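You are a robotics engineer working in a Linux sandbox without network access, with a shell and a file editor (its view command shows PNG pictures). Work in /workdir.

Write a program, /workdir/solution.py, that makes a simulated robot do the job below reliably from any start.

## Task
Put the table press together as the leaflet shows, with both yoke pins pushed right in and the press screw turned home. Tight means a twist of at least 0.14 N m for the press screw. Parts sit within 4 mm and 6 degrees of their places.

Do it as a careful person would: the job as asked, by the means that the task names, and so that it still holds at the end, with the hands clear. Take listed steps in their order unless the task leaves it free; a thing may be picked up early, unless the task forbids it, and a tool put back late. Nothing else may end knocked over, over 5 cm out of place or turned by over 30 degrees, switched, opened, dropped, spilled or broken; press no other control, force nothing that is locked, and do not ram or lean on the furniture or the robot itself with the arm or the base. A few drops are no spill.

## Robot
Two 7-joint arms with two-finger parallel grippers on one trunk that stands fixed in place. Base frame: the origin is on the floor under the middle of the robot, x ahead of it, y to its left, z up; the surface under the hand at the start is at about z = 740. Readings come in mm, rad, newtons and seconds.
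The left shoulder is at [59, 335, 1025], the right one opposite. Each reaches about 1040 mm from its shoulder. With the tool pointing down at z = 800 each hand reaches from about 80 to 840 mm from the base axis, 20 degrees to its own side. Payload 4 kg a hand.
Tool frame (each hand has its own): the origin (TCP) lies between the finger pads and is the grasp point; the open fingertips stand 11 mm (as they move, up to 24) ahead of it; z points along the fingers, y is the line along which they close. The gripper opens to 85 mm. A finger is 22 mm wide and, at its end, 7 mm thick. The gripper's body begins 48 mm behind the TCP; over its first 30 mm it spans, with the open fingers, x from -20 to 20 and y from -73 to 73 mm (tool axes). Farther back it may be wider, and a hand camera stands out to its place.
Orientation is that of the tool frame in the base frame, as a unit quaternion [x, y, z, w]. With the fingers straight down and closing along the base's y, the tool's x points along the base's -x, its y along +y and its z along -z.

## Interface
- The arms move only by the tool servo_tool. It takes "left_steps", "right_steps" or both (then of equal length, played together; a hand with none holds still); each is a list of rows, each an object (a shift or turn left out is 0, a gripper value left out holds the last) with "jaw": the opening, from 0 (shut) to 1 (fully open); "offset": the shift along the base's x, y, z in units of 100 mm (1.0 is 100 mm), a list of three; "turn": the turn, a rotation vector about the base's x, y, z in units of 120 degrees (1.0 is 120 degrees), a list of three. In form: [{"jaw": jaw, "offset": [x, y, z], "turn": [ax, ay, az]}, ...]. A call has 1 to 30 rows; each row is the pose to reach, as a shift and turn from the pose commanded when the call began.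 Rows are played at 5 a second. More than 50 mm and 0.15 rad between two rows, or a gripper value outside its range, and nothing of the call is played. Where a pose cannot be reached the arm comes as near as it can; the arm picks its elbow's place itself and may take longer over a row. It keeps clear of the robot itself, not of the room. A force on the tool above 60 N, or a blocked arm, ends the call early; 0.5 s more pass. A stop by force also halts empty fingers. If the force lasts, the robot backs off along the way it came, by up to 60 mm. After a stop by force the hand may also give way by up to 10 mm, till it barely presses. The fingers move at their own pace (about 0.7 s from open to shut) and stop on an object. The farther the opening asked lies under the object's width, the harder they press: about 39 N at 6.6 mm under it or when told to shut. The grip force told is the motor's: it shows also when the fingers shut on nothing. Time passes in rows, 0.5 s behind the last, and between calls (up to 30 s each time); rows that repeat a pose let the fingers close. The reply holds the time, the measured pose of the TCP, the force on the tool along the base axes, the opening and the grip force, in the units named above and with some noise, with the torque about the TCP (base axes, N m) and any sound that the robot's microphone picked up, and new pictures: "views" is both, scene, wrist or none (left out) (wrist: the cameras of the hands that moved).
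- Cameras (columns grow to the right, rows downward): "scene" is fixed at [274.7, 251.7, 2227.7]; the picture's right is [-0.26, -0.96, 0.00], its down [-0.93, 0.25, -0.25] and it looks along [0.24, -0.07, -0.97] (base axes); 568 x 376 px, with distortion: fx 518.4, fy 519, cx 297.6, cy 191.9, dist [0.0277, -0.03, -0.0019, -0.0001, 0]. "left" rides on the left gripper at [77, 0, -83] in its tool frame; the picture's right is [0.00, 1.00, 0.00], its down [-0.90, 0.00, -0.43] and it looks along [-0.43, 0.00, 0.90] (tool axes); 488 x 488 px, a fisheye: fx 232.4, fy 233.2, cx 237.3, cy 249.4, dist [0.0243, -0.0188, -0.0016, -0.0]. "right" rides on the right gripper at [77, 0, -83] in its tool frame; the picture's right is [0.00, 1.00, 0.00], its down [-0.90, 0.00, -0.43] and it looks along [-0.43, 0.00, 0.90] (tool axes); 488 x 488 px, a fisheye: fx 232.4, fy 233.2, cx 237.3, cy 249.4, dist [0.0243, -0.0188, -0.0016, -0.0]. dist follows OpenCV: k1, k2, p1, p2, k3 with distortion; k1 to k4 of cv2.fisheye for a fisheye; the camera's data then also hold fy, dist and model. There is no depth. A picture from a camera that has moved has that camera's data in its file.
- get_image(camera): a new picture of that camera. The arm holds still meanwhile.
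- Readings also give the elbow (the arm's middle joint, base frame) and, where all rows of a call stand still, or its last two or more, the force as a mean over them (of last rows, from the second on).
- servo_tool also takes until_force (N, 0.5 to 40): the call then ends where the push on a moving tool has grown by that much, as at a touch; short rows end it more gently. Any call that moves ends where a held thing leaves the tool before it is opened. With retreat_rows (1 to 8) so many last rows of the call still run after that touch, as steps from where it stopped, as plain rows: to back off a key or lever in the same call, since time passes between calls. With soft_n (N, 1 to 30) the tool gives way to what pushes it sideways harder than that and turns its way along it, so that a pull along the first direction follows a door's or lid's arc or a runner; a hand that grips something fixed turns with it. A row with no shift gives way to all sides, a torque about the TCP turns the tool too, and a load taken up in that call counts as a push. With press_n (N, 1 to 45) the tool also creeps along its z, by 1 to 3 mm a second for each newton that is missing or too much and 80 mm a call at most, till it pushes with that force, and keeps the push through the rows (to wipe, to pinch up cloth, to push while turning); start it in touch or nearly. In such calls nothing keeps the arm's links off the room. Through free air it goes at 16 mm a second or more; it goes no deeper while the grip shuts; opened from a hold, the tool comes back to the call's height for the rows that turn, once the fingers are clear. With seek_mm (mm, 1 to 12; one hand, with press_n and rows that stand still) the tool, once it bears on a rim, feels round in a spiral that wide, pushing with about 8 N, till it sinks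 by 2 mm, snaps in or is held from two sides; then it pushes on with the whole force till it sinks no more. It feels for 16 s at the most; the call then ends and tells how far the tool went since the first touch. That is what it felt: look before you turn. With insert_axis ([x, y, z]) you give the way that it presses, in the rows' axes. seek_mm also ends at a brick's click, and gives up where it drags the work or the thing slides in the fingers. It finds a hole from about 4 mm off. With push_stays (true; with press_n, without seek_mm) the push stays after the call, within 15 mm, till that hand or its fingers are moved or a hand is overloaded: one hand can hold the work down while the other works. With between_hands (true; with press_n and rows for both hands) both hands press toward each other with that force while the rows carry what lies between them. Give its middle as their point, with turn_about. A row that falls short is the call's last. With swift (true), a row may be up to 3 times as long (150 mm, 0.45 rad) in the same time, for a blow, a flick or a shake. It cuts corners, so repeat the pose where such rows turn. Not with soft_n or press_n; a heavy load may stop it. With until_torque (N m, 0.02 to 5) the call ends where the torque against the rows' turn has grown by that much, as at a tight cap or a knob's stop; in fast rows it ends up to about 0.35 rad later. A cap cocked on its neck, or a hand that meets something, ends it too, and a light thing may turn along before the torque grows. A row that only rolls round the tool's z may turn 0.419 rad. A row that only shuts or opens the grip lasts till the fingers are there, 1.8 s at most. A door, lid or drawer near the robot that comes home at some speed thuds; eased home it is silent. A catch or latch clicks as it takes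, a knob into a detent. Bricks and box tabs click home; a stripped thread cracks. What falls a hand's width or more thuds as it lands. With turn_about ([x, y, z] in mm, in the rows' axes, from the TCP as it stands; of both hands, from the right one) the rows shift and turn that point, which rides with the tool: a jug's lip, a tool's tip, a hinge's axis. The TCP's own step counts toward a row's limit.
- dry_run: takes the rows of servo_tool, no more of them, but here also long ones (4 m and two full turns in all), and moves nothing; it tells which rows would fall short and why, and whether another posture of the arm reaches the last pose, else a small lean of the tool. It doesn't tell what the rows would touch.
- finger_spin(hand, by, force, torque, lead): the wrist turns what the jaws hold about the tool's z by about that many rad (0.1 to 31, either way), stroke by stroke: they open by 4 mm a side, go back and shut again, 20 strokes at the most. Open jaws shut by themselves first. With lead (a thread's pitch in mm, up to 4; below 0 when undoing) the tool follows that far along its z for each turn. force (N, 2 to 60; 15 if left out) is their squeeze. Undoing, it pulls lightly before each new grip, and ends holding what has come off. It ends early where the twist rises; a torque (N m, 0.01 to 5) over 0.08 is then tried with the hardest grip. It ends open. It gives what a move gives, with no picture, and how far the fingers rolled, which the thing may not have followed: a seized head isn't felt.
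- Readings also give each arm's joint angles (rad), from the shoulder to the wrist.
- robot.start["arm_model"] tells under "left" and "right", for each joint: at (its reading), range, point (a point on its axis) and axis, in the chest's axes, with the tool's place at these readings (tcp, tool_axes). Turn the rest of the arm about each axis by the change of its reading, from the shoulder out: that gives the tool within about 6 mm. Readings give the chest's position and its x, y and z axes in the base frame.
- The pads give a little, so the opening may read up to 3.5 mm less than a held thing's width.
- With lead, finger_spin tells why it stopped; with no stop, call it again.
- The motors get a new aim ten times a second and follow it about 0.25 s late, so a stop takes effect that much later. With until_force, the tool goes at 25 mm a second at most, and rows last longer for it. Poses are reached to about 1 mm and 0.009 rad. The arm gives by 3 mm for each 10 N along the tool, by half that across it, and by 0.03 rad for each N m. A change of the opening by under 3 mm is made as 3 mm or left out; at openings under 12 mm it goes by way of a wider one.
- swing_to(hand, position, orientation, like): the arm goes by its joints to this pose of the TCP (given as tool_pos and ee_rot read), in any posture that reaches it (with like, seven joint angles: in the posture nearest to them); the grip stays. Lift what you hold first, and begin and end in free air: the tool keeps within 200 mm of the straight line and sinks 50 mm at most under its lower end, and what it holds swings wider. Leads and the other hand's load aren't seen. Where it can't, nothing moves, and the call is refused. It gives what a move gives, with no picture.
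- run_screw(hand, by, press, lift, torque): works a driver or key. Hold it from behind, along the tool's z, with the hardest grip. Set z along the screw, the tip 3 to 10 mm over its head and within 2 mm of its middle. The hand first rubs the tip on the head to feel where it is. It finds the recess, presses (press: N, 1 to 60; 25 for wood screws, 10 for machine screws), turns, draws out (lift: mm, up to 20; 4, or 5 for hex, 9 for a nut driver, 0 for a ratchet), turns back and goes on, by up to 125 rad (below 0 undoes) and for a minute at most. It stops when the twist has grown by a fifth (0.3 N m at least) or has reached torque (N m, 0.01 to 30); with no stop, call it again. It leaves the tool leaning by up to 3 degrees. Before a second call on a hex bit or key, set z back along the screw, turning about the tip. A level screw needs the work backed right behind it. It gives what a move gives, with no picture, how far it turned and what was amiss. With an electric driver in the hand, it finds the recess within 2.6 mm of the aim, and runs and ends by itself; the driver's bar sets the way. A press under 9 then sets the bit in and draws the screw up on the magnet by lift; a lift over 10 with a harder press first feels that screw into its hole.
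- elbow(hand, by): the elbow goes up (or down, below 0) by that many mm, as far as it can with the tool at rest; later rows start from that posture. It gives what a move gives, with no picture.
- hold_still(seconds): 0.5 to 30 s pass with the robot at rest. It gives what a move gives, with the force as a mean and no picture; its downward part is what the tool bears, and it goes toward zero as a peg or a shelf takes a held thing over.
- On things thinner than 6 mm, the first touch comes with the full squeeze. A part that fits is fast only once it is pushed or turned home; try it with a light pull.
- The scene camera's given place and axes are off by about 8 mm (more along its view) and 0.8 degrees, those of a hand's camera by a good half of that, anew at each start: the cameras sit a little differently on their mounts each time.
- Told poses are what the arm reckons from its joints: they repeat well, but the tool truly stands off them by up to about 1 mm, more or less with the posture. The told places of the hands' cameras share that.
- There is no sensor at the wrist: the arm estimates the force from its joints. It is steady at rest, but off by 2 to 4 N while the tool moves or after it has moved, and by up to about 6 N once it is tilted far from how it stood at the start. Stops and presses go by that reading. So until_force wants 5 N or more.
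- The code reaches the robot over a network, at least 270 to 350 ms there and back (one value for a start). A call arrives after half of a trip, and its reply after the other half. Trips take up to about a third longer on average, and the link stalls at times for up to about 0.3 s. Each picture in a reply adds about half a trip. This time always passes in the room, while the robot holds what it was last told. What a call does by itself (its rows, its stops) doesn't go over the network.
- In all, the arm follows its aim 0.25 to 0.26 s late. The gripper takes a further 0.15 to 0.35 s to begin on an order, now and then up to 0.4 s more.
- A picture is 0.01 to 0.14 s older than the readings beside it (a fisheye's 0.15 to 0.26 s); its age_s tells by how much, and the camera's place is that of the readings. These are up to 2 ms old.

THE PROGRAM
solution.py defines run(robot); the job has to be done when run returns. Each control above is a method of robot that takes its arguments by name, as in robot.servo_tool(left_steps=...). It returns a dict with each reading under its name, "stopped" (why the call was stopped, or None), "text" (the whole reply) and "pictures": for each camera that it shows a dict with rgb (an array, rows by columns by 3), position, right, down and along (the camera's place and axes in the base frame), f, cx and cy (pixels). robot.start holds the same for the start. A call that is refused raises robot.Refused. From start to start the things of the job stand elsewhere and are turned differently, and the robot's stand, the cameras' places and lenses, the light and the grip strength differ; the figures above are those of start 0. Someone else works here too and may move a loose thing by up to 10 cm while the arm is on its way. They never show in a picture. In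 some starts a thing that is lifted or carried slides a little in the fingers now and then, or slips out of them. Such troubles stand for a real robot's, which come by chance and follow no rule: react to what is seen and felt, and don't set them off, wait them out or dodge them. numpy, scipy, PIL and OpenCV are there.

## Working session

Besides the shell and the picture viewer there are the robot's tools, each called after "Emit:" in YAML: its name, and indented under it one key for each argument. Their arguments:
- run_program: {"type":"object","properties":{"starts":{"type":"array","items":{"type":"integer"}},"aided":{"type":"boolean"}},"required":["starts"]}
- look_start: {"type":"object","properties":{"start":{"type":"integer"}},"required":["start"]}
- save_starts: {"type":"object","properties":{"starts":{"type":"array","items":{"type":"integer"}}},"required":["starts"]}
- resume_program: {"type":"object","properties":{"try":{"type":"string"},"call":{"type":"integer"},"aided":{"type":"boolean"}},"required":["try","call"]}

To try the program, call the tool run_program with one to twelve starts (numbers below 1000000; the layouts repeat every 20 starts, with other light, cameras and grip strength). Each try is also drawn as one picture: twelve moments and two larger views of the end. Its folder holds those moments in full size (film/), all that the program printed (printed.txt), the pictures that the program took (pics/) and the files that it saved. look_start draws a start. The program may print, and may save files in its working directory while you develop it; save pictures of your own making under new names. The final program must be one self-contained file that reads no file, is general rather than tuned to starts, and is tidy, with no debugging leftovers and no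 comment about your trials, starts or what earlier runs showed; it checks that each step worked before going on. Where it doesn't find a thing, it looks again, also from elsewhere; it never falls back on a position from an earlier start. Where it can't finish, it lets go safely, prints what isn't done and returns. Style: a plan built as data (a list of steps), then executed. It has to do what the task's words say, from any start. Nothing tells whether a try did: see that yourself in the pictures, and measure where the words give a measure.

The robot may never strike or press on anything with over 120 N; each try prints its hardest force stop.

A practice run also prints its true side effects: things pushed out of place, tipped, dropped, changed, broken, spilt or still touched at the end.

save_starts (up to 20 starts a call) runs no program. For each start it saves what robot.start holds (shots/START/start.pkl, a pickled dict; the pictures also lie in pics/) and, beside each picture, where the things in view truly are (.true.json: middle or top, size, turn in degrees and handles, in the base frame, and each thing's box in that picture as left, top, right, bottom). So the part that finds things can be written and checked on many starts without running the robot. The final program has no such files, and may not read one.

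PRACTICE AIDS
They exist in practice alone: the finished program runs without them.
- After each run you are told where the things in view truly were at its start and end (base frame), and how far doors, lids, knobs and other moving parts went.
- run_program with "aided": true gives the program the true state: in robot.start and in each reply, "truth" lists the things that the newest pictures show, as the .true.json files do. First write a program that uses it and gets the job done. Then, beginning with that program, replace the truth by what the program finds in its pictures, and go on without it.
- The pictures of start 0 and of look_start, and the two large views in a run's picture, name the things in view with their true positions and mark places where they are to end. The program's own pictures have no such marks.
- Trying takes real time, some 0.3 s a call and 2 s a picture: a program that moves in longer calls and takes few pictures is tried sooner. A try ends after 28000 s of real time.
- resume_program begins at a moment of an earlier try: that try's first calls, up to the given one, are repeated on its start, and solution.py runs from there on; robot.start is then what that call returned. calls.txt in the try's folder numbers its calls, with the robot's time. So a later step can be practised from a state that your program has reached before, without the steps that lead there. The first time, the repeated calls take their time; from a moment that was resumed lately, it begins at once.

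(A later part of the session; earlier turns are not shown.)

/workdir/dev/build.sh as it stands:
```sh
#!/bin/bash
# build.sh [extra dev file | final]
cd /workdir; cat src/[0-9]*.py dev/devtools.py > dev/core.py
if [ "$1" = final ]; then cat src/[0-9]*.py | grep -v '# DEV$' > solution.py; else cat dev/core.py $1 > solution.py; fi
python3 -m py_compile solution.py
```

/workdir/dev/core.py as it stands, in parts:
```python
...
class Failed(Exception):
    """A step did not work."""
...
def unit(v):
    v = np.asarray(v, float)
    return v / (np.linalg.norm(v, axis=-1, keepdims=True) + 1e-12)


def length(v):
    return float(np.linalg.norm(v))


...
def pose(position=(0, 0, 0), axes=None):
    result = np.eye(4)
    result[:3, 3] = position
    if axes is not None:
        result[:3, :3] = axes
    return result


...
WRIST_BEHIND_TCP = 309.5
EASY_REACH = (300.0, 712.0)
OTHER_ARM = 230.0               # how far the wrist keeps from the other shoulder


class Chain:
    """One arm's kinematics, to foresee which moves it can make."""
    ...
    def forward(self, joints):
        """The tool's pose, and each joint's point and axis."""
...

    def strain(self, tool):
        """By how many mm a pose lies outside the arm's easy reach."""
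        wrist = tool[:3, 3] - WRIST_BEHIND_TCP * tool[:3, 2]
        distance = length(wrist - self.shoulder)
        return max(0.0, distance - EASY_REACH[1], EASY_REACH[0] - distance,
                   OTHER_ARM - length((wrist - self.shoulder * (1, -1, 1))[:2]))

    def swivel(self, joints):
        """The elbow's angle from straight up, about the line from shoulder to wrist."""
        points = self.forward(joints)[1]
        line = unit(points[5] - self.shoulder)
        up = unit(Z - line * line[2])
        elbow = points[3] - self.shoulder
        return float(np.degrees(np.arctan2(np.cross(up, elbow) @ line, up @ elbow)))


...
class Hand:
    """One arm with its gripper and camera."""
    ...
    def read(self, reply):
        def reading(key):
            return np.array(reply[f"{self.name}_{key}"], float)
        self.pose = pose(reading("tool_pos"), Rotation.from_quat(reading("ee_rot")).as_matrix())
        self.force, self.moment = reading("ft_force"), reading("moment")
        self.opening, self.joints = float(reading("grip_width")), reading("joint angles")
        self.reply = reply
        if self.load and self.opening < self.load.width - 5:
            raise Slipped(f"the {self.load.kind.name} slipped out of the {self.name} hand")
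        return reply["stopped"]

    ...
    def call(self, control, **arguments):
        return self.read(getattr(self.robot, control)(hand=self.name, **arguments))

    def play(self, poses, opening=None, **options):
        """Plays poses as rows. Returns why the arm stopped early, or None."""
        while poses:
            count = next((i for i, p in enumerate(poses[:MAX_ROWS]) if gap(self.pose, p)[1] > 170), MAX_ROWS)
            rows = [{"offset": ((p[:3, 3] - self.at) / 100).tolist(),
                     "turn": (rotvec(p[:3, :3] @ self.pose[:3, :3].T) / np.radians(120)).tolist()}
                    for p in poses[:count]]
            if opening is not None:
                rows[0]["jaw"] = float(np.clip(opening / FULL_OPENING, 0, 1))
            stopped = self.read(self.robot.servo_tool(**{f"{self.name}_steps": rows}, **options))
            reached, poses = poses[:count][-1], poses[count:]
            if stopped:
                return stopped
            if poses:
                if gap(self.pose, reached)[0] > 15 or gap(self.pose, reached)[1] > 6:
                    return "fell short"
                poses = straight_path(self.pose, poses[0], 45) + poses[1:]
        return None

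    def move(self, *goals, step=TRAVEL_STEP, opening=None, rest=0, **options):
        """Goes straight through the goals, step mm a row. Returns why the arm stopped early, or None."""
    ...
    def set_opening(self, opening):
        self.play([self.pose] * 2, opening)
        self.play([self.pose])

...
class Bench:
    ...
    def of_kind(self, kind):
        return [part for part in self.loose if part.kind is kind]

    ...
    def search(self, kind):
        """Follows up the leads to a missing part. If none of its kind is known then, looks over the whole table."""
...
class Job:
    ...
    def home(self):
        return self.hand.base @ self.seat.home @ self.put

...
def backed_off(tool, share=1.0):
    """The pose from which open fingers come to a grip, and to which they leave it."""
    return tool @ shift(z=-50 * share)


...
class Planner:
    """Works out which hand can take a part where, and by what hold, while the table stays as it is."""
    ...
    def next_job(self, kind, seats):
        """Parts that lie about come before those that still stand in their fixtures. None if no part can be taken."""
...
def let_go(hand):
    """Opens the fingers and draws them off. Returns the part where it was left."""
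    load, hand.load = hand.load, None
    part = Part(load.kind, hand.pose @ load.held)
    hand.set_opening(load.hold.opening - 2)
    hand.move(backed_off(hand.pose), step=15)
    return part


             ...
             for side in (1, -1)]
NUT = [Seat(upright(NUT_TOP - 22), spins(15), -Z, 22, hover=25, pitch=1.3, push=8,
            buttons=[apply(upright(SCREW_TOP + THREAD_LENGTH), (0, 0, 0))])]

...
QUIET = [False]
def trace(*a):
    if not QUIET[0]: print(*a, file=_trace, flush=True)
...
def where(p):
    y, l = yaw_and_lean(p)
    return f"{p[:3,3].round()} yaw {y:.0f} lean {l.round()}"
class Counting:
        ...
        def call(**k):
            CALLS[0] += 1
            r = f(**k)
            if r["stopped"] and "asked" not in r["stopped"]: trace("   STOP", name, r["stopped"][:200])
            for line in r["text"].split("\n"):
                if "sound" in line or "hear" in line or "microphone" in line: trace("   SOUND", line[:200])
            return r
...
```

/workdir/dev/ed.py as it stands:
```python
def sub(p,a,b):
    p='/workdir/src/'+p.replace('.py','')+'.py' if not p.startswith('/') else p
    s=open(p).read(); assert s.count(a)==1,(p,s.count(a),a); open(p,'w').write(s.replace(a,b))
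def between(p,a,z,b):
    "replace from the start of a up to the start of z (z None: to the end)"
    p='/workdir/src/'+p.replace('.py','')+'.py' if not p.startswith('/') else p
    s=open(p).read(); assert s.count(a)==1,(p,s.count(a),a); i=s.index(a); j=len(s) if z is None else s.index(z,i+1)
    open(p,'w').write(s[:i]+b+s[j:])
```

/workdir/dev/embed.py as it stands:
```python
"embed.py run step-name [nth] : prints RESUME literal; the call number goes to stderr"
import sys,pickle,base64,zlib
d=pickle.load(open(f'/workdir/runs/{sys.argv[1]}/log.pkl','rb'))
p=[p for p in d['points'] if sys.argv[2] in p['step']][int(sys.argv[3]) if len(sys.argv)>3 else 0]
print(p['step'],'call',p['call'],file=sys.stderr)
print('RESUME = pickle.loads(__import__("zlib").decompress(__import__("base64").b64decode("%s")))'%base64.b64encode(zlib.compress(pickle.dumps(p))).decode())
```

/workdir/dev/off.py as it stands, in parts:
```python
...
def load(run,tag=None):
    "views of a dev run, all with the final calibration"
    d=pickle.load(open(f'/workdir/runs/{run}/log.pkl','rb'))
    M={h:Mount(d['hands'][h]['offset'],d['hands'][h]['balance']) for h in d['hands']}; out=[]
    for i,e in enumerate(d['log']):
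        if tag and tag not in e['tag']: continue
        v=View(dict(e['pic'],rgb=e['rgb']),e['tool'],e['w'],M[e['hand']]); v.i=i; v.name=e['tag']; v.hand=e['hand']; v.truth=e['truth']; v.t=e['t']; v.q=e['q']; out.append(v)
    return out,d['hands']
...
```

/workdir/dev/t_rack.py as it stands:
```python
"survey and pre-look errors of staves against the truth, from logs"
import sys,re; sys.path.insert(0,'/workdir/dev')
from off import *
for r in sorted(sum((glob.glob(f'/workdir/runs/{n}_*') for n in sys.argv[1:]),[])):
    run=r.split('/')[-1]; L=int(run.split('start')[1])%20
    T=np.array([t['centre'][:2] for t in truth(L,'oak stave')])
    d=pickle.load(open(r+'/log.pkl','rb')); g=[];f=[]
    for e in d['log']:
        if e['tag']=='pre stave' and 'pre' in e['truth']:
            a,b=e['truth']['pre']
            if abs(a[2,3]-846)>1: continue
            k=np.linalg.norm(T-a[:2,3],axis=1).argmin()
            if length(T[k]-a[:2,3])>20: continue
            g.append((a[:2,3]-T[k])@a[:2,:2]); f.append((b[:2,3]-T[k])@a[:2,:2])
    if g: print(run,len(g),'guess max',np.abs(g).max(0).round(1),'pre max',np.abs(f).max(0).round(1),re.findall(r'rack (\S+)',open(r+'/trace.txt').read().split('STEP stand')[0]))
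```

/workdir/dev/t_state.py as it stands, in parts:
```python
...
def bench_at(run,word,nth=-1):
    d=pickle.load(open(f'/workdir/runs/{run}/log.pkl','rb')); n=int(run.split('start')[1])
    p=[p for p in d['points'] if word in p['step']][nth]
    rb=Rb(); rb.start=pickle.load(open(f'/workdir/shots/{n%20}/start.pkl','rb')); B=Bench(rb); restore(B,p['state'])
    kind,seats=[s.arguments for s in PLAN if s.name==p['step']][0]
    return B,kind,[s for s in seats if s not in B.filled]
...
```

View /workdir/start0/pics/000_scene.png

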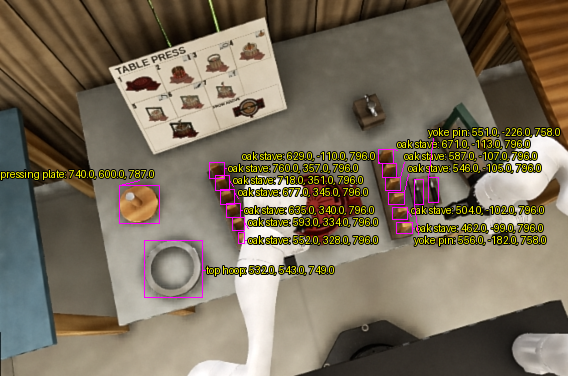

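```bash
cd /workdir && cat > /tmp/r.py <<'E'

def run(robot):
    h = Hand(robot, "right")
    h.set_opening(42)
    def dry(v):
        r = robot.dry_run(right_steps=[{"offset": (np.array(v) * k / 200).tolist()} for k in (1, 2)])
        print("DRY", np.round(v), r["text"][:500].replace("\n", " | "))
    for v in (-50 * h.pose[:3, 2], 20 * Z, 20 * X, -20 * X, 20 * Y, -20 * Y): dry(v)
    for by in (40, 40):
        try:
            print("elbow", h.call("elbow", by=by), h.reply["text"][:200].replace("\n", " | "), h.reply["right_elbow"], h.at, h.joints)
        except robot.Refused as e: print("refused", e)
        dry(-50 * h.pose[:3, 2])
    robot.get_image(camera="scene")
    print(h.move(backed_off(h.pose), step=15), h.at, h.reply["right_elbow"])
    robot.get_image(camera="scene"); robot.get_image(camera="right")
E
dev/build.sh /tmp/r.py; ls runs/028_start115/pics; cat runs/028_start115/pics/*scene.json | head -c 700
```

```text
635_right.json
635_right.png
636_scene.json
636_scene.png
639_right.json
639_right.png
640_scene.json
640_scene.png
642_right.json
642_right.png
643_scene.json
643_scene.png
645_right.json
645_right.png
646_scene.json
646_scene.png
{"position": [366.6, 359.0, 1916.5], "right": [-0.6865, -0.7272, 0.0], "down": [-0.7058, 0.6663, -0.2407], "along": [0.1751, -0.1653, -0.9706], "f": 343.2, "cx": 297.6, "cy": 191.9, "fy": 343.6, "dist": [0.0277, -0.03, -0.0019, -0.0001, 0], "model": "radial", "age_s": 0.055}{"position": [366.6, 359.0, 1916.5], "right": [-0.6865, -0.7272, 0.0], "down": [-0.7058, 0.6663, -0.2407], "along": [0.1751, -0.1653, -0.9706], "f": 343.2, "cx": 297.6, "cy": 191.9, "fy": 343.6, "dist": [0.0277, -0.03, -0.0019, -0.0001, 0], "model": "radial", "age_s": 0.029}{"position": [366.6, 359.0, 1916.5], "right": [-0.6865, -0.7272, 0.0],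 "down": [-0.7058, 0.6663, -0.2407], "along": [0.1751, -0.1653, -0.9706], "f": 3
```

Emit:
resume_program:
  try: "027_start115"
  call: 574

```text
start 115: the program ran to its end; ended at 1335 s after 16 calls; force stops 0; side effects: none; picture: runs/029_start115/film.png
truly, at the start (base frame, mm): oak stave middle [422.0, 358.0, 796.0], turned -80.0 degrees; oak stave middle [464.0, 365.0, 796.0], turned -80.0 degrees; oak stave middle [505.0, 372.0, 796.0], turned -80.0 degrees; oak stave middle [547.0, 379.0, 796.0], turned -80.0 degrees; oak stave middle [588.0, 386.0, 796.0], turned -80.0 degrees; oak stave middle [629.0, 393.0, 796.0], turned -80.0 degrees; oak stave middle [419.0, -67.0, 796.0], turned -92.0 degrees; oak stave middle [461.0, -69.0, 796.0], turned -92.0 degrees; oak stave middle [503.0, -70.0, 796.0], turned -92.0 degrees; oak stave middle [545.0, -72.0, 796.0], turned -92.0 degrees; oak stave middle [587.0, -73.0, 796.0], turned -92.0 degrees; oak stave middle [629.0, -75.0, 796.0], turned -92.0 degrees; yoke pin middle [500.0, -178.0, 758.0], turned -59.0 degrees; yoke pin middle [523.0, -216.0, 758.0], turned -59.0 degrees; top hoop middle [639.0, 581.0, 749.0], turned -35.0 degrees; pressing plate middle [715.0, 115.0, 787.0], turned 157.0 degrees
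truly, at the end (base frame, mm): oak stave middle [572.0, 175.0, 835.0], turned -30.0 degrees; oak stave middle [604.0, 120.0, 835.0], turned 90.0 degrees; oak stave middle [508.0, 175.0, 835.0], turned 30.0 degrees; oak stave middle [596.0, 152.0, 835.0], turned -60.0 degrees; oak stave middle [595.0, 88.0, 835.0], turned 60.0 degrees; oak stave middle [540.0, 184.0, 835.0], turned 0.0 degrees; oak stave middle [485.0, 152.0, 835.0], turned -119.0 degrees; oak stave middle [508.0, 65.0, 835.0], turned 150.0 degrees; oak stave middle [485.0, 88.0, 835.0], turned 119.0 degrees; oak stave middle [540.0, 56.0, 835.0], turned -180.0 degrees; oak stave middle [572.0, 64.0, 835.0], turned -150.0 degrees; oak stave middle [476.0, 120.0, 835.0], turned -90.0 degrees; yoke pin middle [523.0, 4.0, 786.0], turned -90.0 degrees; yoke pin middle [523.0, 236.0, 786.0], turned -92.0 degrees; top hoop middle [542.0, 119.0, 879.0], turned -64.0 degrees; pressing plate middle [542.0, 120.0, 854.0], turned 68.0 degrees
DRY [-46.   0.  20.] every row is in reach
DRY [ 0.  0. 20.] every row is in reach
DRY [20.  0.  0.] every row is in reach
DRY [-20.  -0.  -0.] every row is in reach
DRY [ 0. 20.  0.] every row is in reach
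DRY [ -0. -20.  -0.] every row is in reach
elbow None t: 1329.4 | left_tool_pos: [479.7, 520.2, 1149.8] | left_ee_rot: [-0.503, 0.864, 0.003, 0.004] | left_ft_force: [0.4, 0.1, 0.7] | left_moment: [-0.06, 0.07, -0.1] | left_grip_width: 0.0 | left_grasp_force: 29.6 | l [145.0, -63.9, 1340.0] [525.2 120.7 979. ] [ 1.28  0.72  0.15  1.69  1.49  0.93 -2.33]
DRY [-46.   0.  21.] every row is in reach
elbow None t: 1331.0 | left_tool_pos: [479.7, 520.2, 1149.7] | left_ee_rot: [-0.503, 0.864, 0.002, 0.004] | left_ft_force: [0.4, 0.1, 0.7] | left_moment: [-0.06, 0.07, -0.09] | left_grip_width: 0.0 | left_grasp_force: 29.7 |  [145.0, -63.9, 1340.0] [524.9 120.9 978.9] [ 1.28  0.72  0.15  1.69  1.49  0.93 -2.33]
DRY [-46.   0.  21.] every row is in reach
None [479.1 121.1 996.4] [120.9, -76.1, 1354.9]
```

```bash
cd /workdir && grep -A22 "STEP put the hoop" runs/027_start114/trace.txt | head -16 | cut -c1-200; grep -A22 "STEP put the hoop" runs/027_start120/trace.txt | head -14| cut -c1-200; grep -A44 "STEP stand stave 8 " runs/027_start117/trace.txt | cut -c1-160; grep -A20 "STEP stand stave 10 " runs/027_start115/trace.txt | cut -c1-160;  grep -A24 "STEP stand stave 6 " runs/027_start118/trace.txt | cut -c1-160
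```

```text
STEP put the hoop over the staves 673 call 295
JOB hoop left cost 26 0 w 19.0 take [464. 495. 774.] yaw 90 lean [0. 0.] put [591.   2. 904.] yaw 180 lean [-0.  0.]
  pre #45 0.59 82 [-0.9  0.2  0. ] [ 0.  0. -0.]
  at [0.29 0.37 0.02] [-0.3 -1.5 -0.7]
  found hoop [568. 417. 759.] [0. 0. 1.]
TROUBLE put the hoop over the staves the fingers missed the hoop: they stood 0.0 mm apart
STEP put the hoop over the staves 713 call 312
JOB hoop left cost 27 0 w 19.0 take [500. 417. 774.] yaw 90 lean [0. 0.] put [556.  11. 904.] yaw 150 lean [-0.  0.]
  pre #50 0.60 84 [-0.2 -1.8  0. ] [0. 0. 0.]
  at [ 0.62 -0.7   0.42] [-0.4 -0.8 -2.2]
  hover [-0.8 -0.9 -2.3] 22.5 18.9 [ 0.44  0.77 -0.29  1.05  0.21  1.35 -0.18]
  held #51 0.60 65 [-1.2  0.  -1.2] [-0.  -0.9 -0.1]
  peck [0. 0.] 7.9 then 15.7/16.0 [-2.5  0.3  3.6] [-0.87  0.18  0.45]
  press -0.8 [-2.2 -0.1  5.1]
  press -0.7 [-0.4 -0.5  4.7]
STEP put the pressing plate inside 769 call 336
STEP put the hoop over the staves 660 call 287
JOB hoop left cost 26 0 w 19.0 take [463. 543. 774.] yaw 90 lean [0. 0.] put [521. 121. 904.] yaw 90 lean [-0.  0.]
  pre #45 0.76 104 [-1.9 -0.   0. ] [0.  0.  0.7]
  at [ 0.76 -0.76 -6.38] [-1.9  0.5  1.9]
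  found hoop [532. 601. 759.] [0. 0. 1.]
TROUBLE put the hoop over the staves the fingers missed the hoop: they stood 36.0 mm apart
STEP put the hoop over the staves 698 call 302
JOB hoop left cost 27 0 w 19.0 take [601. 601. 774.] yaw 90 lean [0. 0.] put [521. 121. 904.] yaw -90 lean [ 0. -0.]
  pre #50 0.62 85 [ 0.2 -0.2  0. ] [ 0.   0.  -0.1]
  at [ 0.13 -0.02 -0.38] [-1.2  1.   0.5]
  hover [-1.7  1.1 -0.5] 32.0 18.8 [ 0.48  0.55  0.1   1.44 -0.06  1.17 -1.95]
  held #51 0.73 73 [-0.3  0.2  0. ] [ 0.3 -1.7  0. ]
  peck [0. 0.] 8.2 then 15.6/16.0 [-1.5  1.1  6.9] [0.69 1.27 0.91]
  press -1.2 [-2.2 -0.4  5.8]
STEP stand stave 8 in a slot 444 call 193
JOB stave right cost 28 0 w 11.0 take [ 491. -139.  844.] yaw 90 lean [-0.  0.] put [472.  16. 883.] yaw -150 lean [-0. -0.]
  pre #35 0.80 37 [-0.  -0.7  0. ] [0.  0.  0.3]
  at [ 0.35 -0.03  0.5 ] [-0.6 -1.2  1.5]
  hover [ 0.  -0.4 -0.3] 27.5 10.9 [ 0.48  0.62 -0.4   1.21  0.24  1.36 -0.34]
  base #36 0.99 226 [-0.5  0.2  0.1] [0.1 0.  0.4]
  peck [0. 0.] 0.0
  peck [1.4 0. ] -0.4
  peck [-1.4  0. ] 1.0
  peck [-0.7  -1.21] -0.4
  peck [ 0.7  -1.21] -0.5
  peck [0.7  1.21] -0.3
  peck [-0.7   1.21] 2.0
  peck [2.8 0. ] -0.3
  peck [-2.8  0. ] 1.5
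  peck [-2.1  -1.21] -0.3
  peck [ 2.1  -1.21] -0.6
  peck [2.1  1.21] -0.3
  peck [-2.1   1.21] 2.1
  hover [-1.1  0.1  1.1] 28.3 10.9 [ 0.52  0.61 -0.34  1.21  0.2   1.35 -0.32]
  base #37 0.99 226 [-0.3  0.3 -0.3] [-0.  0.  0.]
  peck [0. 0.] -0.1
  peck [1.4 0. ] -0.8
  peck [-1.4  0. ] 0.9
  peck [-0.7  -1.21] -0.8
  peck [ 0.7  -1.21] -0.8
  peck [0.7  1.21] -0.7
  peck [-0.7   1.21] 1.2
  peck [2.8 0. ] -0.7
  peck [-2.8  0. ] 0.8
  peck [-2.1  -1.21] 0.8
  peck [ 2.1  -1.21] -0.8
  peck [2.1  1.21] -0.7
  peck [-2.1   1.21] 1.7
  peck [-3.5  -1.21] -0.3
  peck [ 3.5  -1.21] -0.8
  peck [4.2 0. ] -0.7
  peck [3.5  1.21] -0.3
  peck [-3.5   1.21] 5.6 then 21.3/21.6 [0.9 0.4 7.6] [2.44 1.1  0.3 ]
  press -0.7 [-2.8 -1.4  7. ]
STEP stand stave 9 in a slot 669 call 306
JOB stave right cost 28 0 w 11.0 take [ 449. -139.  844.] yaw -90 lean [ 0. -0.] put [384.  39. 883.] yaw 120 lean [-0.  0.]
  pre #38 0.63 29 [-0.2 -0.2  0. ] [0.  0.  0.6]
  at [ 0.22  0.31 -0.1 ] [-1.8  0.1  2.1]
  hover [-0.8 -0.2 -1.2] 28.0 10.9 [ 0.85  0.47  0.01  1.4  -0.01  1.27 -1.89]
STEP stand stave 10 in a slot 574 call 253
JOB stave right cost 29 0 w 11.0 take [503. -69. 844.] yaw -92 lean [-0. -0.] put [484.  90. 883.] yaw 120 lean [-0.  0.]
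  pre #39 0.83 38 [ 0.3 -0.3  0. ] [ 0.   0.  -0.2]
  at [-0.17  0.32  0.1 ] [ 0.  -1.3  0.3]
  hover [ 0.3  0.3 -0.7] 41.3 10.8 [ 0.79  0.74  0.04  0.94 -0.03  1.47 -1.8 ]
  base #40 0.98 167 [ 0.7 -0.3  0.1] [ 0.  -0.1 -0.1]
  peck [0. 0.] 1.4
  peck [1.4 0. ] 1.9
  peck [-1.4  0. ] -0.1
  peck [-0.7  -1.21] -0.3
  peck [ 0.7  -1.21] -0.2
  peck [0.7  1.21] 1.7
  peck [-0.7   1.21] -0.3
  peck [2.8 0. ] 1.4
  peck [-2.8  0. ] -0.1
  peck [-2.1  -1.21] -0.1
  peck [ 2.1  -1.21] -0.1
  peck [2.1  1.21] 7.0 then 21.8/21.6 [-0.6 -0.9  5.2] [-1.8   0.82 -0.2 ]
  press -0.9 [-0.2 -1.   4.8]
STEP stand stave 11 in a slot 683 call 305
JOB stave right cost 28 0 w 11.0 take [461. -67. 844.] yaw -92 lean [-0. -0.] put [508.  66. 883.] yaw 150 lean [-0.  0.]
STEP stand stave 6 in a slot 358 call 150
JOB stave left cost 25 0 w 11.0 take [345. 395. 844.] yaw 81 lean [0. 0.] put [471.  65. 883.] yaw -150 lean [-0. -0.]
  pre #31 0.80 37 [-0.   0.4  0. ] [0.  0.  0.1]
  at [ 0.07 -0.71 -0.4 ] [0.2 0.9 2.2]
   STOP servo_tool stopped in row 10 (left hand): the held thing left the tool; the commanded pose is now the measured one
TROUBLE stand stave 6 in a slot the stave slipped out of the left hand
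SLIP stave [400. 248. 930.] yaw 139 lean [-0. -0.] from [344.31 395.28 796.  ]
STEP stand stave 6 in a slot 380 call 159
     stray stave 0.94/218 [389. 285. 790.] 0.94/218 [389. 285. 790.] 0.94/218 [389. 285. 790.]
     stray stave 0.95/220 [388. 285. 790.] 0.95/220 [388. 285. 790.] 0.95/220 [388. 285. 790.]
  stray found stave [388. 285. 790.] [-0.  0.  1.]
JOB stave left cost 25 0 w 11.0 take [388. 285. 838.] yaw 125 lean [ 0. -0.] put [439. 185. 883.] yaw 180 lean [-0.  0.]
  pre #40 1.00 58 [ 0.4 -0.2 -0. ] [-0.   0.  -0.9]
  at [-0.32  0.61  0.3 ] [-0.3  0.5  1.9]
  hover [0.8 0.9 0. ] 21.5 10.8 [ 0.02  0.32 -0.45  1.69  0.15  1.17 -0.51]
  base #41 1.00 249 [-0.7  0.1  0.4] [0.1 0.1 0. ]
  peck [0. 0.] 7.7 then 21.6/21.6 [-0.1  1.   3.1] [ 0.06  0.29 -0.  ]
  press -1.2 [-1.6  1.7 10.5]
STEP stand stave 7 in a slot 481 call 195
JOB stave right cost 31 0 w 11.0 take [539. -70. 844.] yaw -92 lean [-0. -0.] put [472.  65. 883.] yaw -150 lean [-0. -0.]
  pre #42 0.76 35 [0.7 0.2 0. ] [ 0.   0.  -0.1]
  at [-0.02  0.13  0.2 ] [-0.5 -1.2  1.3]
  hover [-1.3 -2.   0.6] 21.9 10.8 [ 0.6   0.69 -0.34  1.06  0.21  1.42 -0.38]
  base #43 1.00 221 [ 0.1  0.2 -0.2] [ 0. -0. -0.]
  peck [0. 0.] 8.1 then 21.5/21.6 [-0.6 -2.1  7.2] [-0.87 -0.21  0.1 ]
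  press -1.2 [-2.6 -2.4  7.4]
STEP stand stave 8 in a slot 529 call 215
JOB stave right cost 28 0 w 11.0 take [497. -69. 844.] yaw -92 lean [-0. -0.] put [384. 153. 883.] yaw -120 lean [-0. -0.]
  pre #44 0.89 41 [-0.1 -0.2  0. ] [0.  0.  0.7]
  at [ 0.57 -0.36  1.  ] [-1.2 -1.4  0.6]
  hover [ 0.1 -1.5  0. ] 21.9 10.8 [ 0.77  0.75 -0.48  0.99  0.32  1.47 -0.12]
  base #45 1.00 201 [-0.   0.2  0. ] [ 0. -0.  0.]
```

```bash
cd /workdir && cat > /tmp/b.py <<'E'
import re,glob,numpy as np,sys
np.set_printoptions(precision=2,suppress=True)
A=[]
for f in sorted(glob.glob(f'runs/{sys.argv[1]}_*/trace.txt')):
    B={'left':[],'right':[]}
    for blk in open(f).read().split('STEP ')[1:]:
        if not blk.startswith('stand stave'): continue
        h=re.search(r'JOB stave (\w+)',blk); m=re.findall(r'then \S+ \[.*?\] \[(.*?)\]',blk)
        if h and m: B[h[1]].append([float(x) for x in m[-1].split()][:2])
    print(f[5:17],*[f"{h} {np.mean(v,0)} sd {np.std(v,0)}" for h,v in B.items()]); A+=B['left']+B['right']
print(np.mean(A,0),np.std(A,0))
E
python3 /tmp/b.py 027; python3 dev/t_rack.py 027
```

```text
027_start112 left [0.27 0.42] sd [0.52 0.31] right [-0.35  0.27] sd [0.57 0.58]
027_start113 left [-0.01 -0.06] sd [0.38 0.34] right [ 0.36 -0.18] sd [0.49 0.14]
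027_start114 left [0.11 0.11] sd [0.58 0.37] right [ 0.05 -0.49] sd [0.66 0.26]
027_start115 left [0.69 0.37] sd [0.53 0.28] right [-0.53  0.35] sd [0.64 0.58]
027_start116 left [0.37 0.36] sd [0.5  0.42] right [-0.2   0.04] sd [0.19 0.54]
027_start117 left [0.38 0.19] sd [0.58 0.29] right [-0.02  0.47] sd [1.47 0.44]
027_start118 left [-0.32  0.33] sd [0.7  0.22] right [-0.39  0.12] sd [0.61 0.71]
027_start119 left [-0.47  0.19] sd [0.37 0.48] right [ 0.6  -0.16] sd [0.67 0.24]
027_start120 left [-0.32 -0.15] sd [0.41 0.27] right [ 0.1  -0.27] sd [0.25 0.41]
027_start121 left [0.11 0.25] sd [0.31 0.59] right [-0.65  0.08] sd [0. 0.]
027_start122 left [-0.34  0.23] sd [0.41 0.27] right [0.45 0.72] sd [0.38 0.32]
027_start123 left [-0.03  0.15] sd [0.4  0.53] right [-1.22  0.62] sd [0. 0.]
[0.01 0.17] [0.67 0.5 ]
027_start112 12 guess max [1.1 1.8] pre max [1.3 3.3] ['0.75', '0.79']
027_start113 12 guess max [1.4 1.1] pre max [1.5 1.5] ['0.76', '0.81']
027_start114 12 guess max [1.6 1.5] pre max [1.8 1.8] ['0.81', '0.8']
027_start115 12 guess max [2.2 0.9] pre max [2.  0.7] ['0.84', '0.84']
027_start116 12 guess max [0.8 0.8] pre max [1.1 1.6] ['0.81', '0.82']
027_start117 12 guess max [2.  0.5] pre max [1.9 1. ] ['0.71', '0.82']
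027_start118 12 guess max [1.4 0.8] pre max [1.9 1. ] ['0.84', '0.79']
027_start119 12 guess max [1.1 1.6] pre max [1.1 1.5] ['0.72', '0.84']
027_start120 12 guess max [1.1 2.6] pre max [1.1 2.5] ['0.77', '0.79']
027_start121 12 guess max [0.6 1.3] pre max [0.8 1.6] ['0.78', '0.81']
027_start122 12 guess max [1.4 1.4] pre max [0.9 1.6] ['0.8', '0.84']
027_start123 12 guess max [1.6 1.8] pre max [1.4 1.5] ['0.85', '0.84', '0.21']
```

```bash
cd /workdir && python3 - <<'E'
import sys; sys.path.insert(0,'dev')
from ed import *
sub('20_chain',"""OTHER_ARM = 230.0               # how far the wrist keeps from the other shoulder
""","""UPPER_ARM, FOREARM = 421.0, 314.0
OTHER_ARM = 230.0               # how far the wrist keeps from the other shoulder
MAST, MAST_ROOM = np.array([-60.0, 0.0]), 130.0     # the post between the arms, and how far wrist and elbow keep from it
""")
between('20_chain',"    def strain(","    def swivel",'''    def strain(self, tool):
        """By how many mm a pose lies outside the arm's easy reach."""
        wrist = tool[:3, 3] - WRIST_BEHIND_TCP * tool[:3, 2]
        distance = length(wrist - self.shoulder)
        if not EASY_REACH[0] <= distance <= EASY_REACH[1]:
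            return max(distance - EASY_REACH[1], EASY_REACH[0] - distance)
        line = (wrist - self.shoulder) / distance
        along = (UPPER_ARM ** 2 - FOREARM ** 2 + distance ** 2) / (2 * distance)
        elbow = self.shoulder + along * line + np.sqrt(UPPER_ARM ** 2 - along ** 2) * unit(Z - line * line[2])
        return max(0.0, OTHER_ARM - length((wrist - self.shoulder * (1, -1, 1))[:2]),
                   MAST_ROOM - length(wrist[:2] - MAST), MAST_ROOM - length(elbow[:2] - MAST))

''')
sub('40_hand',"""        self.opening, self.joints = float(reading("grip_width")), reading("joint angles")
""","""        self.opening, self.joints, self.elbow = float(reading("grip_width")), reading("joint angles"), reading("elbow")
""")
sub('40_hand','''    def play(self, poses, opening=None, **options):
        """Plays poses as rows. Returns why the arm stopped early, or None."""
        while poses:
''','''    def avoid_mast(self):
        """An elbow that has sagged inward to the mast blocks the arm."""
        if length(self.elbow[:2] - MAST) < MAST_ROOM + 45 and self.side * self.chain.swivel(self.joints) > 8:
            trace("   ELBOW", self.elbow, round(self.side * self.chain.swivel(self.joints)))  # DEV
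            self.call("elbow", by=150)
            trace("      to", self.elbow, round(self.side * self.chain.swivel(self.joints)), self.reply["stopped"])  # DEV

    def play(self, poses, opening=None, **options):
        """Plays poses as rows. Returns why the arm stopped early, or None."""
        while poses:
            self.avoid_mast()
''')
sub('80_fit',"""    hand.move(backed_off(hand.pose), step=15)
    return part
""","""    if hand.move(backed_off(hand.pose), step=15):
        raise Failed(f"the {hand.name} hand does not come clear of the {load.kind.name}")
    return part
""")
sub('90_plan',"""22, hover=25, pitch=1.3, push=8,
""","""22, hover=25, pitch=1.3, stretch=2.0, push=8,
""")
E
dev/build.sh; cat > /tmp/t_m.py <<'E'
import sys,glob; sys.path.insert(0,'/workdir/dev')
from t_state import *
QUIET[0]=True
seen=set()
for r in sorted(glob.glob(f'/workdir/runs/{sys.argv[1]}_*')):
    run=r.split('/')[-1]; steps=[p['step'] for p in pickle.load(open(r+'/log.pkl','rb'))['points']]
    if not any('the nut' in s for s in steps): continue
    B,kind,seats=bench_at(run,'the nut',0)
    if not B.of_kind(kind): continue
    out=[]
    for room in (0,130):
        core.MAST_ROOM=room; j=Planner(B).next_job(kind,seats)
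        out.append(f"{'' if j.seat in seats else 'D'}{j.hand.name[0]}{j.cost:.0f} h{j.hold.cost:.0f} {where(j.home@j.hold.tool)}" if j else 'NONE')
    print(run,B.base[:2,3].round(),out[0],'|',out[1] if out[0]!=out[1] else 'same',flush=True)
E
cd dev; python3 -c "
from core import *
c=Chain(pickle.load(open('../shots/15/start.pkl','rb')),'right'); q=np.array([1.28,0.72,0.15,1.69,1.49,0.93,-2.33]); t,P,_=c.forward(q); print(c.swivel(q),length(P[3]-c.shoulder),length(P[5]-P[3]),P[5],t[:3,3]-309.5*t[:3,2])"; cd ..
export OMP_NUM_THREADS=1; (timeout 570 python3 /tmp/t_m.py 022 > /tmp/m22.txt 2>&1 &) ; timeout 570 python3 /tmp/t_m.py 027; cat /tmp/m22.txt
```

```text
-4.450744331461659 420.8152685879843 314.42739049925166 [ 243.07  122.68 1108.18] [ 243.04  122.52 1108.12]
027_start112 [589.  71.] Dl291 h88 [750. 235. 768.] yaw 90 lean [ -0. -45.] | same
027_start113 [391. 170.] r118 h32 [376. 166. 974.] yaw -165 lean [77. 21.] | r118 h32 [401. 160. 974.] yaw 135 lean [-56.  57.]
027_start114 [591.  69.] Dr217 h41 [500. 368. 771.] yaw -135 lean [21. 21.] | same
027_start115 [540. 122.] r142 h44 [524. 122. 980.] yaw -180 lean [60.  0.] | same
027_start116 [491. 120.] r133 h47 [474. 110. 978.] yaw -150 lean [61. 35.] | same
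027_start117 [440.  71.] Dr243 h74 [608. -17. 773.] yaw 135 lean [14. 14.] | same
027_start118 [440. 121.] r119 h32 [426. 117. 974.] yaw -165 lean [77. 21.] | same
027_start119 [489. 170.] Dr252 h88 [ 747. -210.  771.] yaw 180 lean [-0. -0.] | same
027_start120 [588. 121.] r64 h18 [ 583.  119. 1007.] yaw -165 lean [19.  5.] | same
027_start121 [489. 170.] r42 h3 [ 487.  170. 1002.] yaw 180 lean [10. -0.] | same
027_start122 [440.  71.] r27 h0 [ 440.   71. 1002.] yaw -165 lean [-0. -0.] | same
027_start123 [589. 171.] r128 h41 [572. 171. 977.] yaw -0 lean [70. -0.] | same
022_start65 [490.  71.] r26 h0 [ 490.   71. 1002.] yaw -165 lean [-0. -0.] | same
022_start66 [490. 221.] l160 h61 [471. 208. 971.] yaw 34 lean [74. 51.] | same
022_start67 [591. 170.] l128 h41 [578. 158. 977.] yaw 45 lean [50. 49.] | same
022_start68 [541.  20.] r128 h41 [529.  32. 977.] yaw -45 lean [ 49. -50.] | same
022_start69 [441.  70.] r122 h29 [426.  70. 971.] yaw 0 lean [90.  1.] | r124 h38 [423.  70. 974.] yaw -180 lean [80.  1.]
022_start70 [440. 119.] l142 h44 [425. 116. 980.] yaw 15 lean [58. 16.] | same
022_start72 [589.  71.] Dr262 h78 [ 722. -233.  772.] yaw 87 lean [ 20. -15.] | same
022_start73 [390. 169.] r118 h32 [376. 165. 974.] yaw -165 lean [77. 21.] | r118 h32 [401. 159. 974.] yaw 135 lean [-57.  56.]
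022_start75 [541. 119.] r142 h44 [525. 119. 980.] yaw 180 lean [60. -0.] | same
```

```bash
cd /workdir && grep -n "avoid_mast\|MAST" src/* | cut -c1-140 && sed -n '/^def hand_points/,$p' src/25_solids.py && python3 dev/embed.py 027_start115 "the nut" > /tmp/r.py && dev/build.sh /tmp/r.py
```

```text
src/20_chain.py:9:MAST, MAST_ROOM = np.array([-60.0, 0.0]), 130.0     # the post between the arms, and how far wrist and elbow keep from it
src/20_chain.py:66:                   MAST_ROOM - length(wrist[:2] - MAST), MAST_ROOM - length(elbow[:2] - MAST))
src/40_hand.py:68:    def avoid_mast(self):
src/40_hand.py:70:        if length(self.elbow[:2] - MAST) < MAST_ROOM + 45 and self.side * self.chain.swivel(self.joints) > 8:
src/40_hand.py:78:            self.avoid_mast()
def hand_points(opening):
    """Points on the outside of the gripper, its camera and the wrist, in the tool frame."""
    half, tip = opening / 2, fingertip(opening)
    profile = np.array([(19, 0, -48), (19, 14, -52), (19, half + 3, tip - 46), (11, half, tip - 38), (11, half, tip),
                        (11, half + 8, tip), (11, half + 8, tip - 34), (14, half + 14, tip - 42),
                        (14, half + 32, tip - 44), (14, 65 + opening / 8, -68 - 0.3 * opening), (19, 44, -100)])
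    line = np.vstack([np.linspace(a, b, int(length(b - a) / 5) + 2) for a, b in zip(profile, profile[1:])])
    points = [line * (x, y, 1) for x in (-1, -0.5, 0, 0.5, 1) for y in (-1, 1)]
    points += [[(40 * np.cos(a), 40 * np.sin(a), z)] for a in np.arange(0, 6.28, 0.3) for z in range(-330, -100, 12)]
    for low, high in (((62, -17, -122), (104, 17, -86)), ((38, -48, -173), (80, 48, -149)), ((-58, -17, -126), (-35, 17, -86))):
        points.append(list(itertools.product(*(np.linspace(a, b, int((b - a) / 10) + 2) for a, b in zip(low, high)))))
    return np.vstack(points)


def clearance(points, solids, enough=30.0):
    """The least distance of some points from these solids, as far as it is under enough."""
    least = enough
    if solids:
        lows, highs = np.array([solid.bounds for solid in solids]).transpose(1, 0, 2) + [[[-enough]], [[enough]]]
        points = points[points[:, 2] < highs[:, 2].max()]
        near = (highs > points.min(0, initial=np.inf)).all(1) & (lows < points.max(0, initial=-np.inf)).all(1)
        for k in np.flatnonzero(near):
            least = solids[k].distance(points[((points > lows[k]) & (points < highs[k])).all(1)]).min(initial=least)
    return float(least)


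TABLE_TOP = box(flat(600, 100, TABLE), 2000, 2000, -200, 0)put the press screw into the nut call 475
```

Emit:
resume_program:
  try: "027_start115"
  call: 475

```text
start 115: the program ran to its end; ended at 1485 s after 149 calls; force stops 0; side effects: none; picture: runs/030_start115/film.png
truly, at the start (base frame, mm): oak stave middle [422.0, 358.0, 796.0], turned -80.0 degrees; oak stave middle [464.0, 365.0, 796.0], turned -80.0 degrees; oak stave middle [505.0, 372.0, 796.0], turned -80.0 degrees; oak stave middle [547.0, 379.0, 796.0], turned -80.0 degrees; oak stave middle [588.0, 386.0, 796.0], turned -80.0 degrees; oak stave middle [629.0, 393.0, 796.0], turned -80.0 degrees; oak stave middle [419.0, -67.0, 796.0], turned -92.0 degrees; oak stave middle [461.0, -69.0, 796.0], turned -92.0 degrees; oak stave middle [503.0, -70.0, 796.0], turned -92.0 degrees; oak stave middle [545.0, -72.0, 796.0], turned -92.0 degrees; oak stave middle [587.0, -73.0, 796.0], turned -92.0 degrees; oak stave middle [629.0, -75.0, 796.0], turned -92.0 degrees; yoke pin middle [500.0, -178.0, 758.0], turned -59.0 degrees; yoke pin middle [523.0, -216.0, 758.0], turned -59.0 degrees; top hoop middle [639.0, 581.0, 749.0], turned -35.0 degrees; pressing plate middle [715.0, 115.0, 787.0], turned 157.0 degrees
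truly, at the end (base frame, mm): oak stave middle [572.0, 175.0, 835.0], turned -30.0 degrees; oak stave middle [604.0, 120.0, 835.0], turned 90.0 degrees; oak stave middle [508.0, 175.0, 835.0], turned 30.0 degrees; oak stave middle [596.0, 152.0, 835.0], turned -60.0 degrees; oak stave middle [595.0, 88.0, 835.0], turned 60.0 degrees; oak stave middle [540.0, 184.0, 835.0], turned 0.0 degrees; oak stave middle [485.0, 152.0, 835.0], turned -119.0 degrees; oak stave middle [508.0, 65.0, 835.0], turned 150.0 degrees; oak stave middle [485.0, 88.0, 835.0], turned 119.0 degrees; oak stave middle [540.0, 56.0, 835.0], turned -180.0 degrees; oak stave middle [572.0, 64.0, 835.0], turned -150.0 degrees; oak stave middle [476.0, 120.0, 835.0], turned -90.0 degrees; yoke pin middle [522.0, 4.0, 786.0], turned -90.0 degrees; yoke pin middle [522.0, 235.0, 786.0], turned -91.0 degrees; top hoop middle [542.0, 119.0, 879.0], turned -64.0 degrees; pressing plate middle [542.0, 120.0, 854.0], turned 68.0 degrees
the press is assembled
```

```bash
cd /workdir && grep -v stroke runs/030_start115/trace.txt | cut -c1-170; python3 dev/embed.py 027_start113 "the nut" > /tmp/r.py && dev/build.sh /tmp/r.py
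```

```text
STEP restore 1112 call 475
STEP put the press screw into the nut 1112 call 475
JOB press screw right cost 142 44 w 26.0 take [ 791. -136.  768.] yaw -52 lean [ 20. -23.] put [524. 122. 980.] yaw -180 lean [60.  0.]
  pre #0 0.63 63 [ 1.8  0.  -0.5] [ 0.  -1.1  0. ]
  at [ 0.5  -0.58  0.05] [-1.2 -0.3  1.9]
   ELBOW [  70.  -67. 1353.] 22
      to [ 119.   -93.  1367.9] 9 None
  hover [-0.7  0.1 -0.1] 40.2 25.9 [ 1.35  0.61  0.3   1.6   1.18  0.82 -1.95]
  held #1 0.67 66 [-0.   0.3 -2.2] [0.1 0.7 0.7]
  peck [0. 0.] 3.8
  peck [1.3 0. ] 3.7
  peck [-1.3  0. ] 3.5
  peck [-0.65 -1.13] 3.8
  peck [ 0.65 -1.13] 3.7
  peck [0.65 1.13] 10.8 then 28.2/22.0 [-0.4  1.3  2.3] [-1.12 -0.92 -6.16]
  press 0.6 [-1.2  0.5  9.2]
STEP turn the press screw home 1194 call 511
    tighten free
    tighten [540. 121. 985.] yaw 74 lean [0. 0.] 0.34 open -0.05
  press -0.5 [0.1 0.5 8.7]
END real 476 cpu 4put the press screw into the nut call 426
```

```bash
cd /workdir && dev/build.sh && tail -3 solution.py | cut -c1-100
```

```text
        traceback.print_exc(); trace("CRASH", traceback.format_exc()[-600:])
    trace("END real", round(time.time() - t0), "cpu", round(time.process_time()))
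    pickle.dump(dict(log=LOG, hands=state(BENCH[0])["hands"], points=POINTS, end=state(BENCH[0])), o
```

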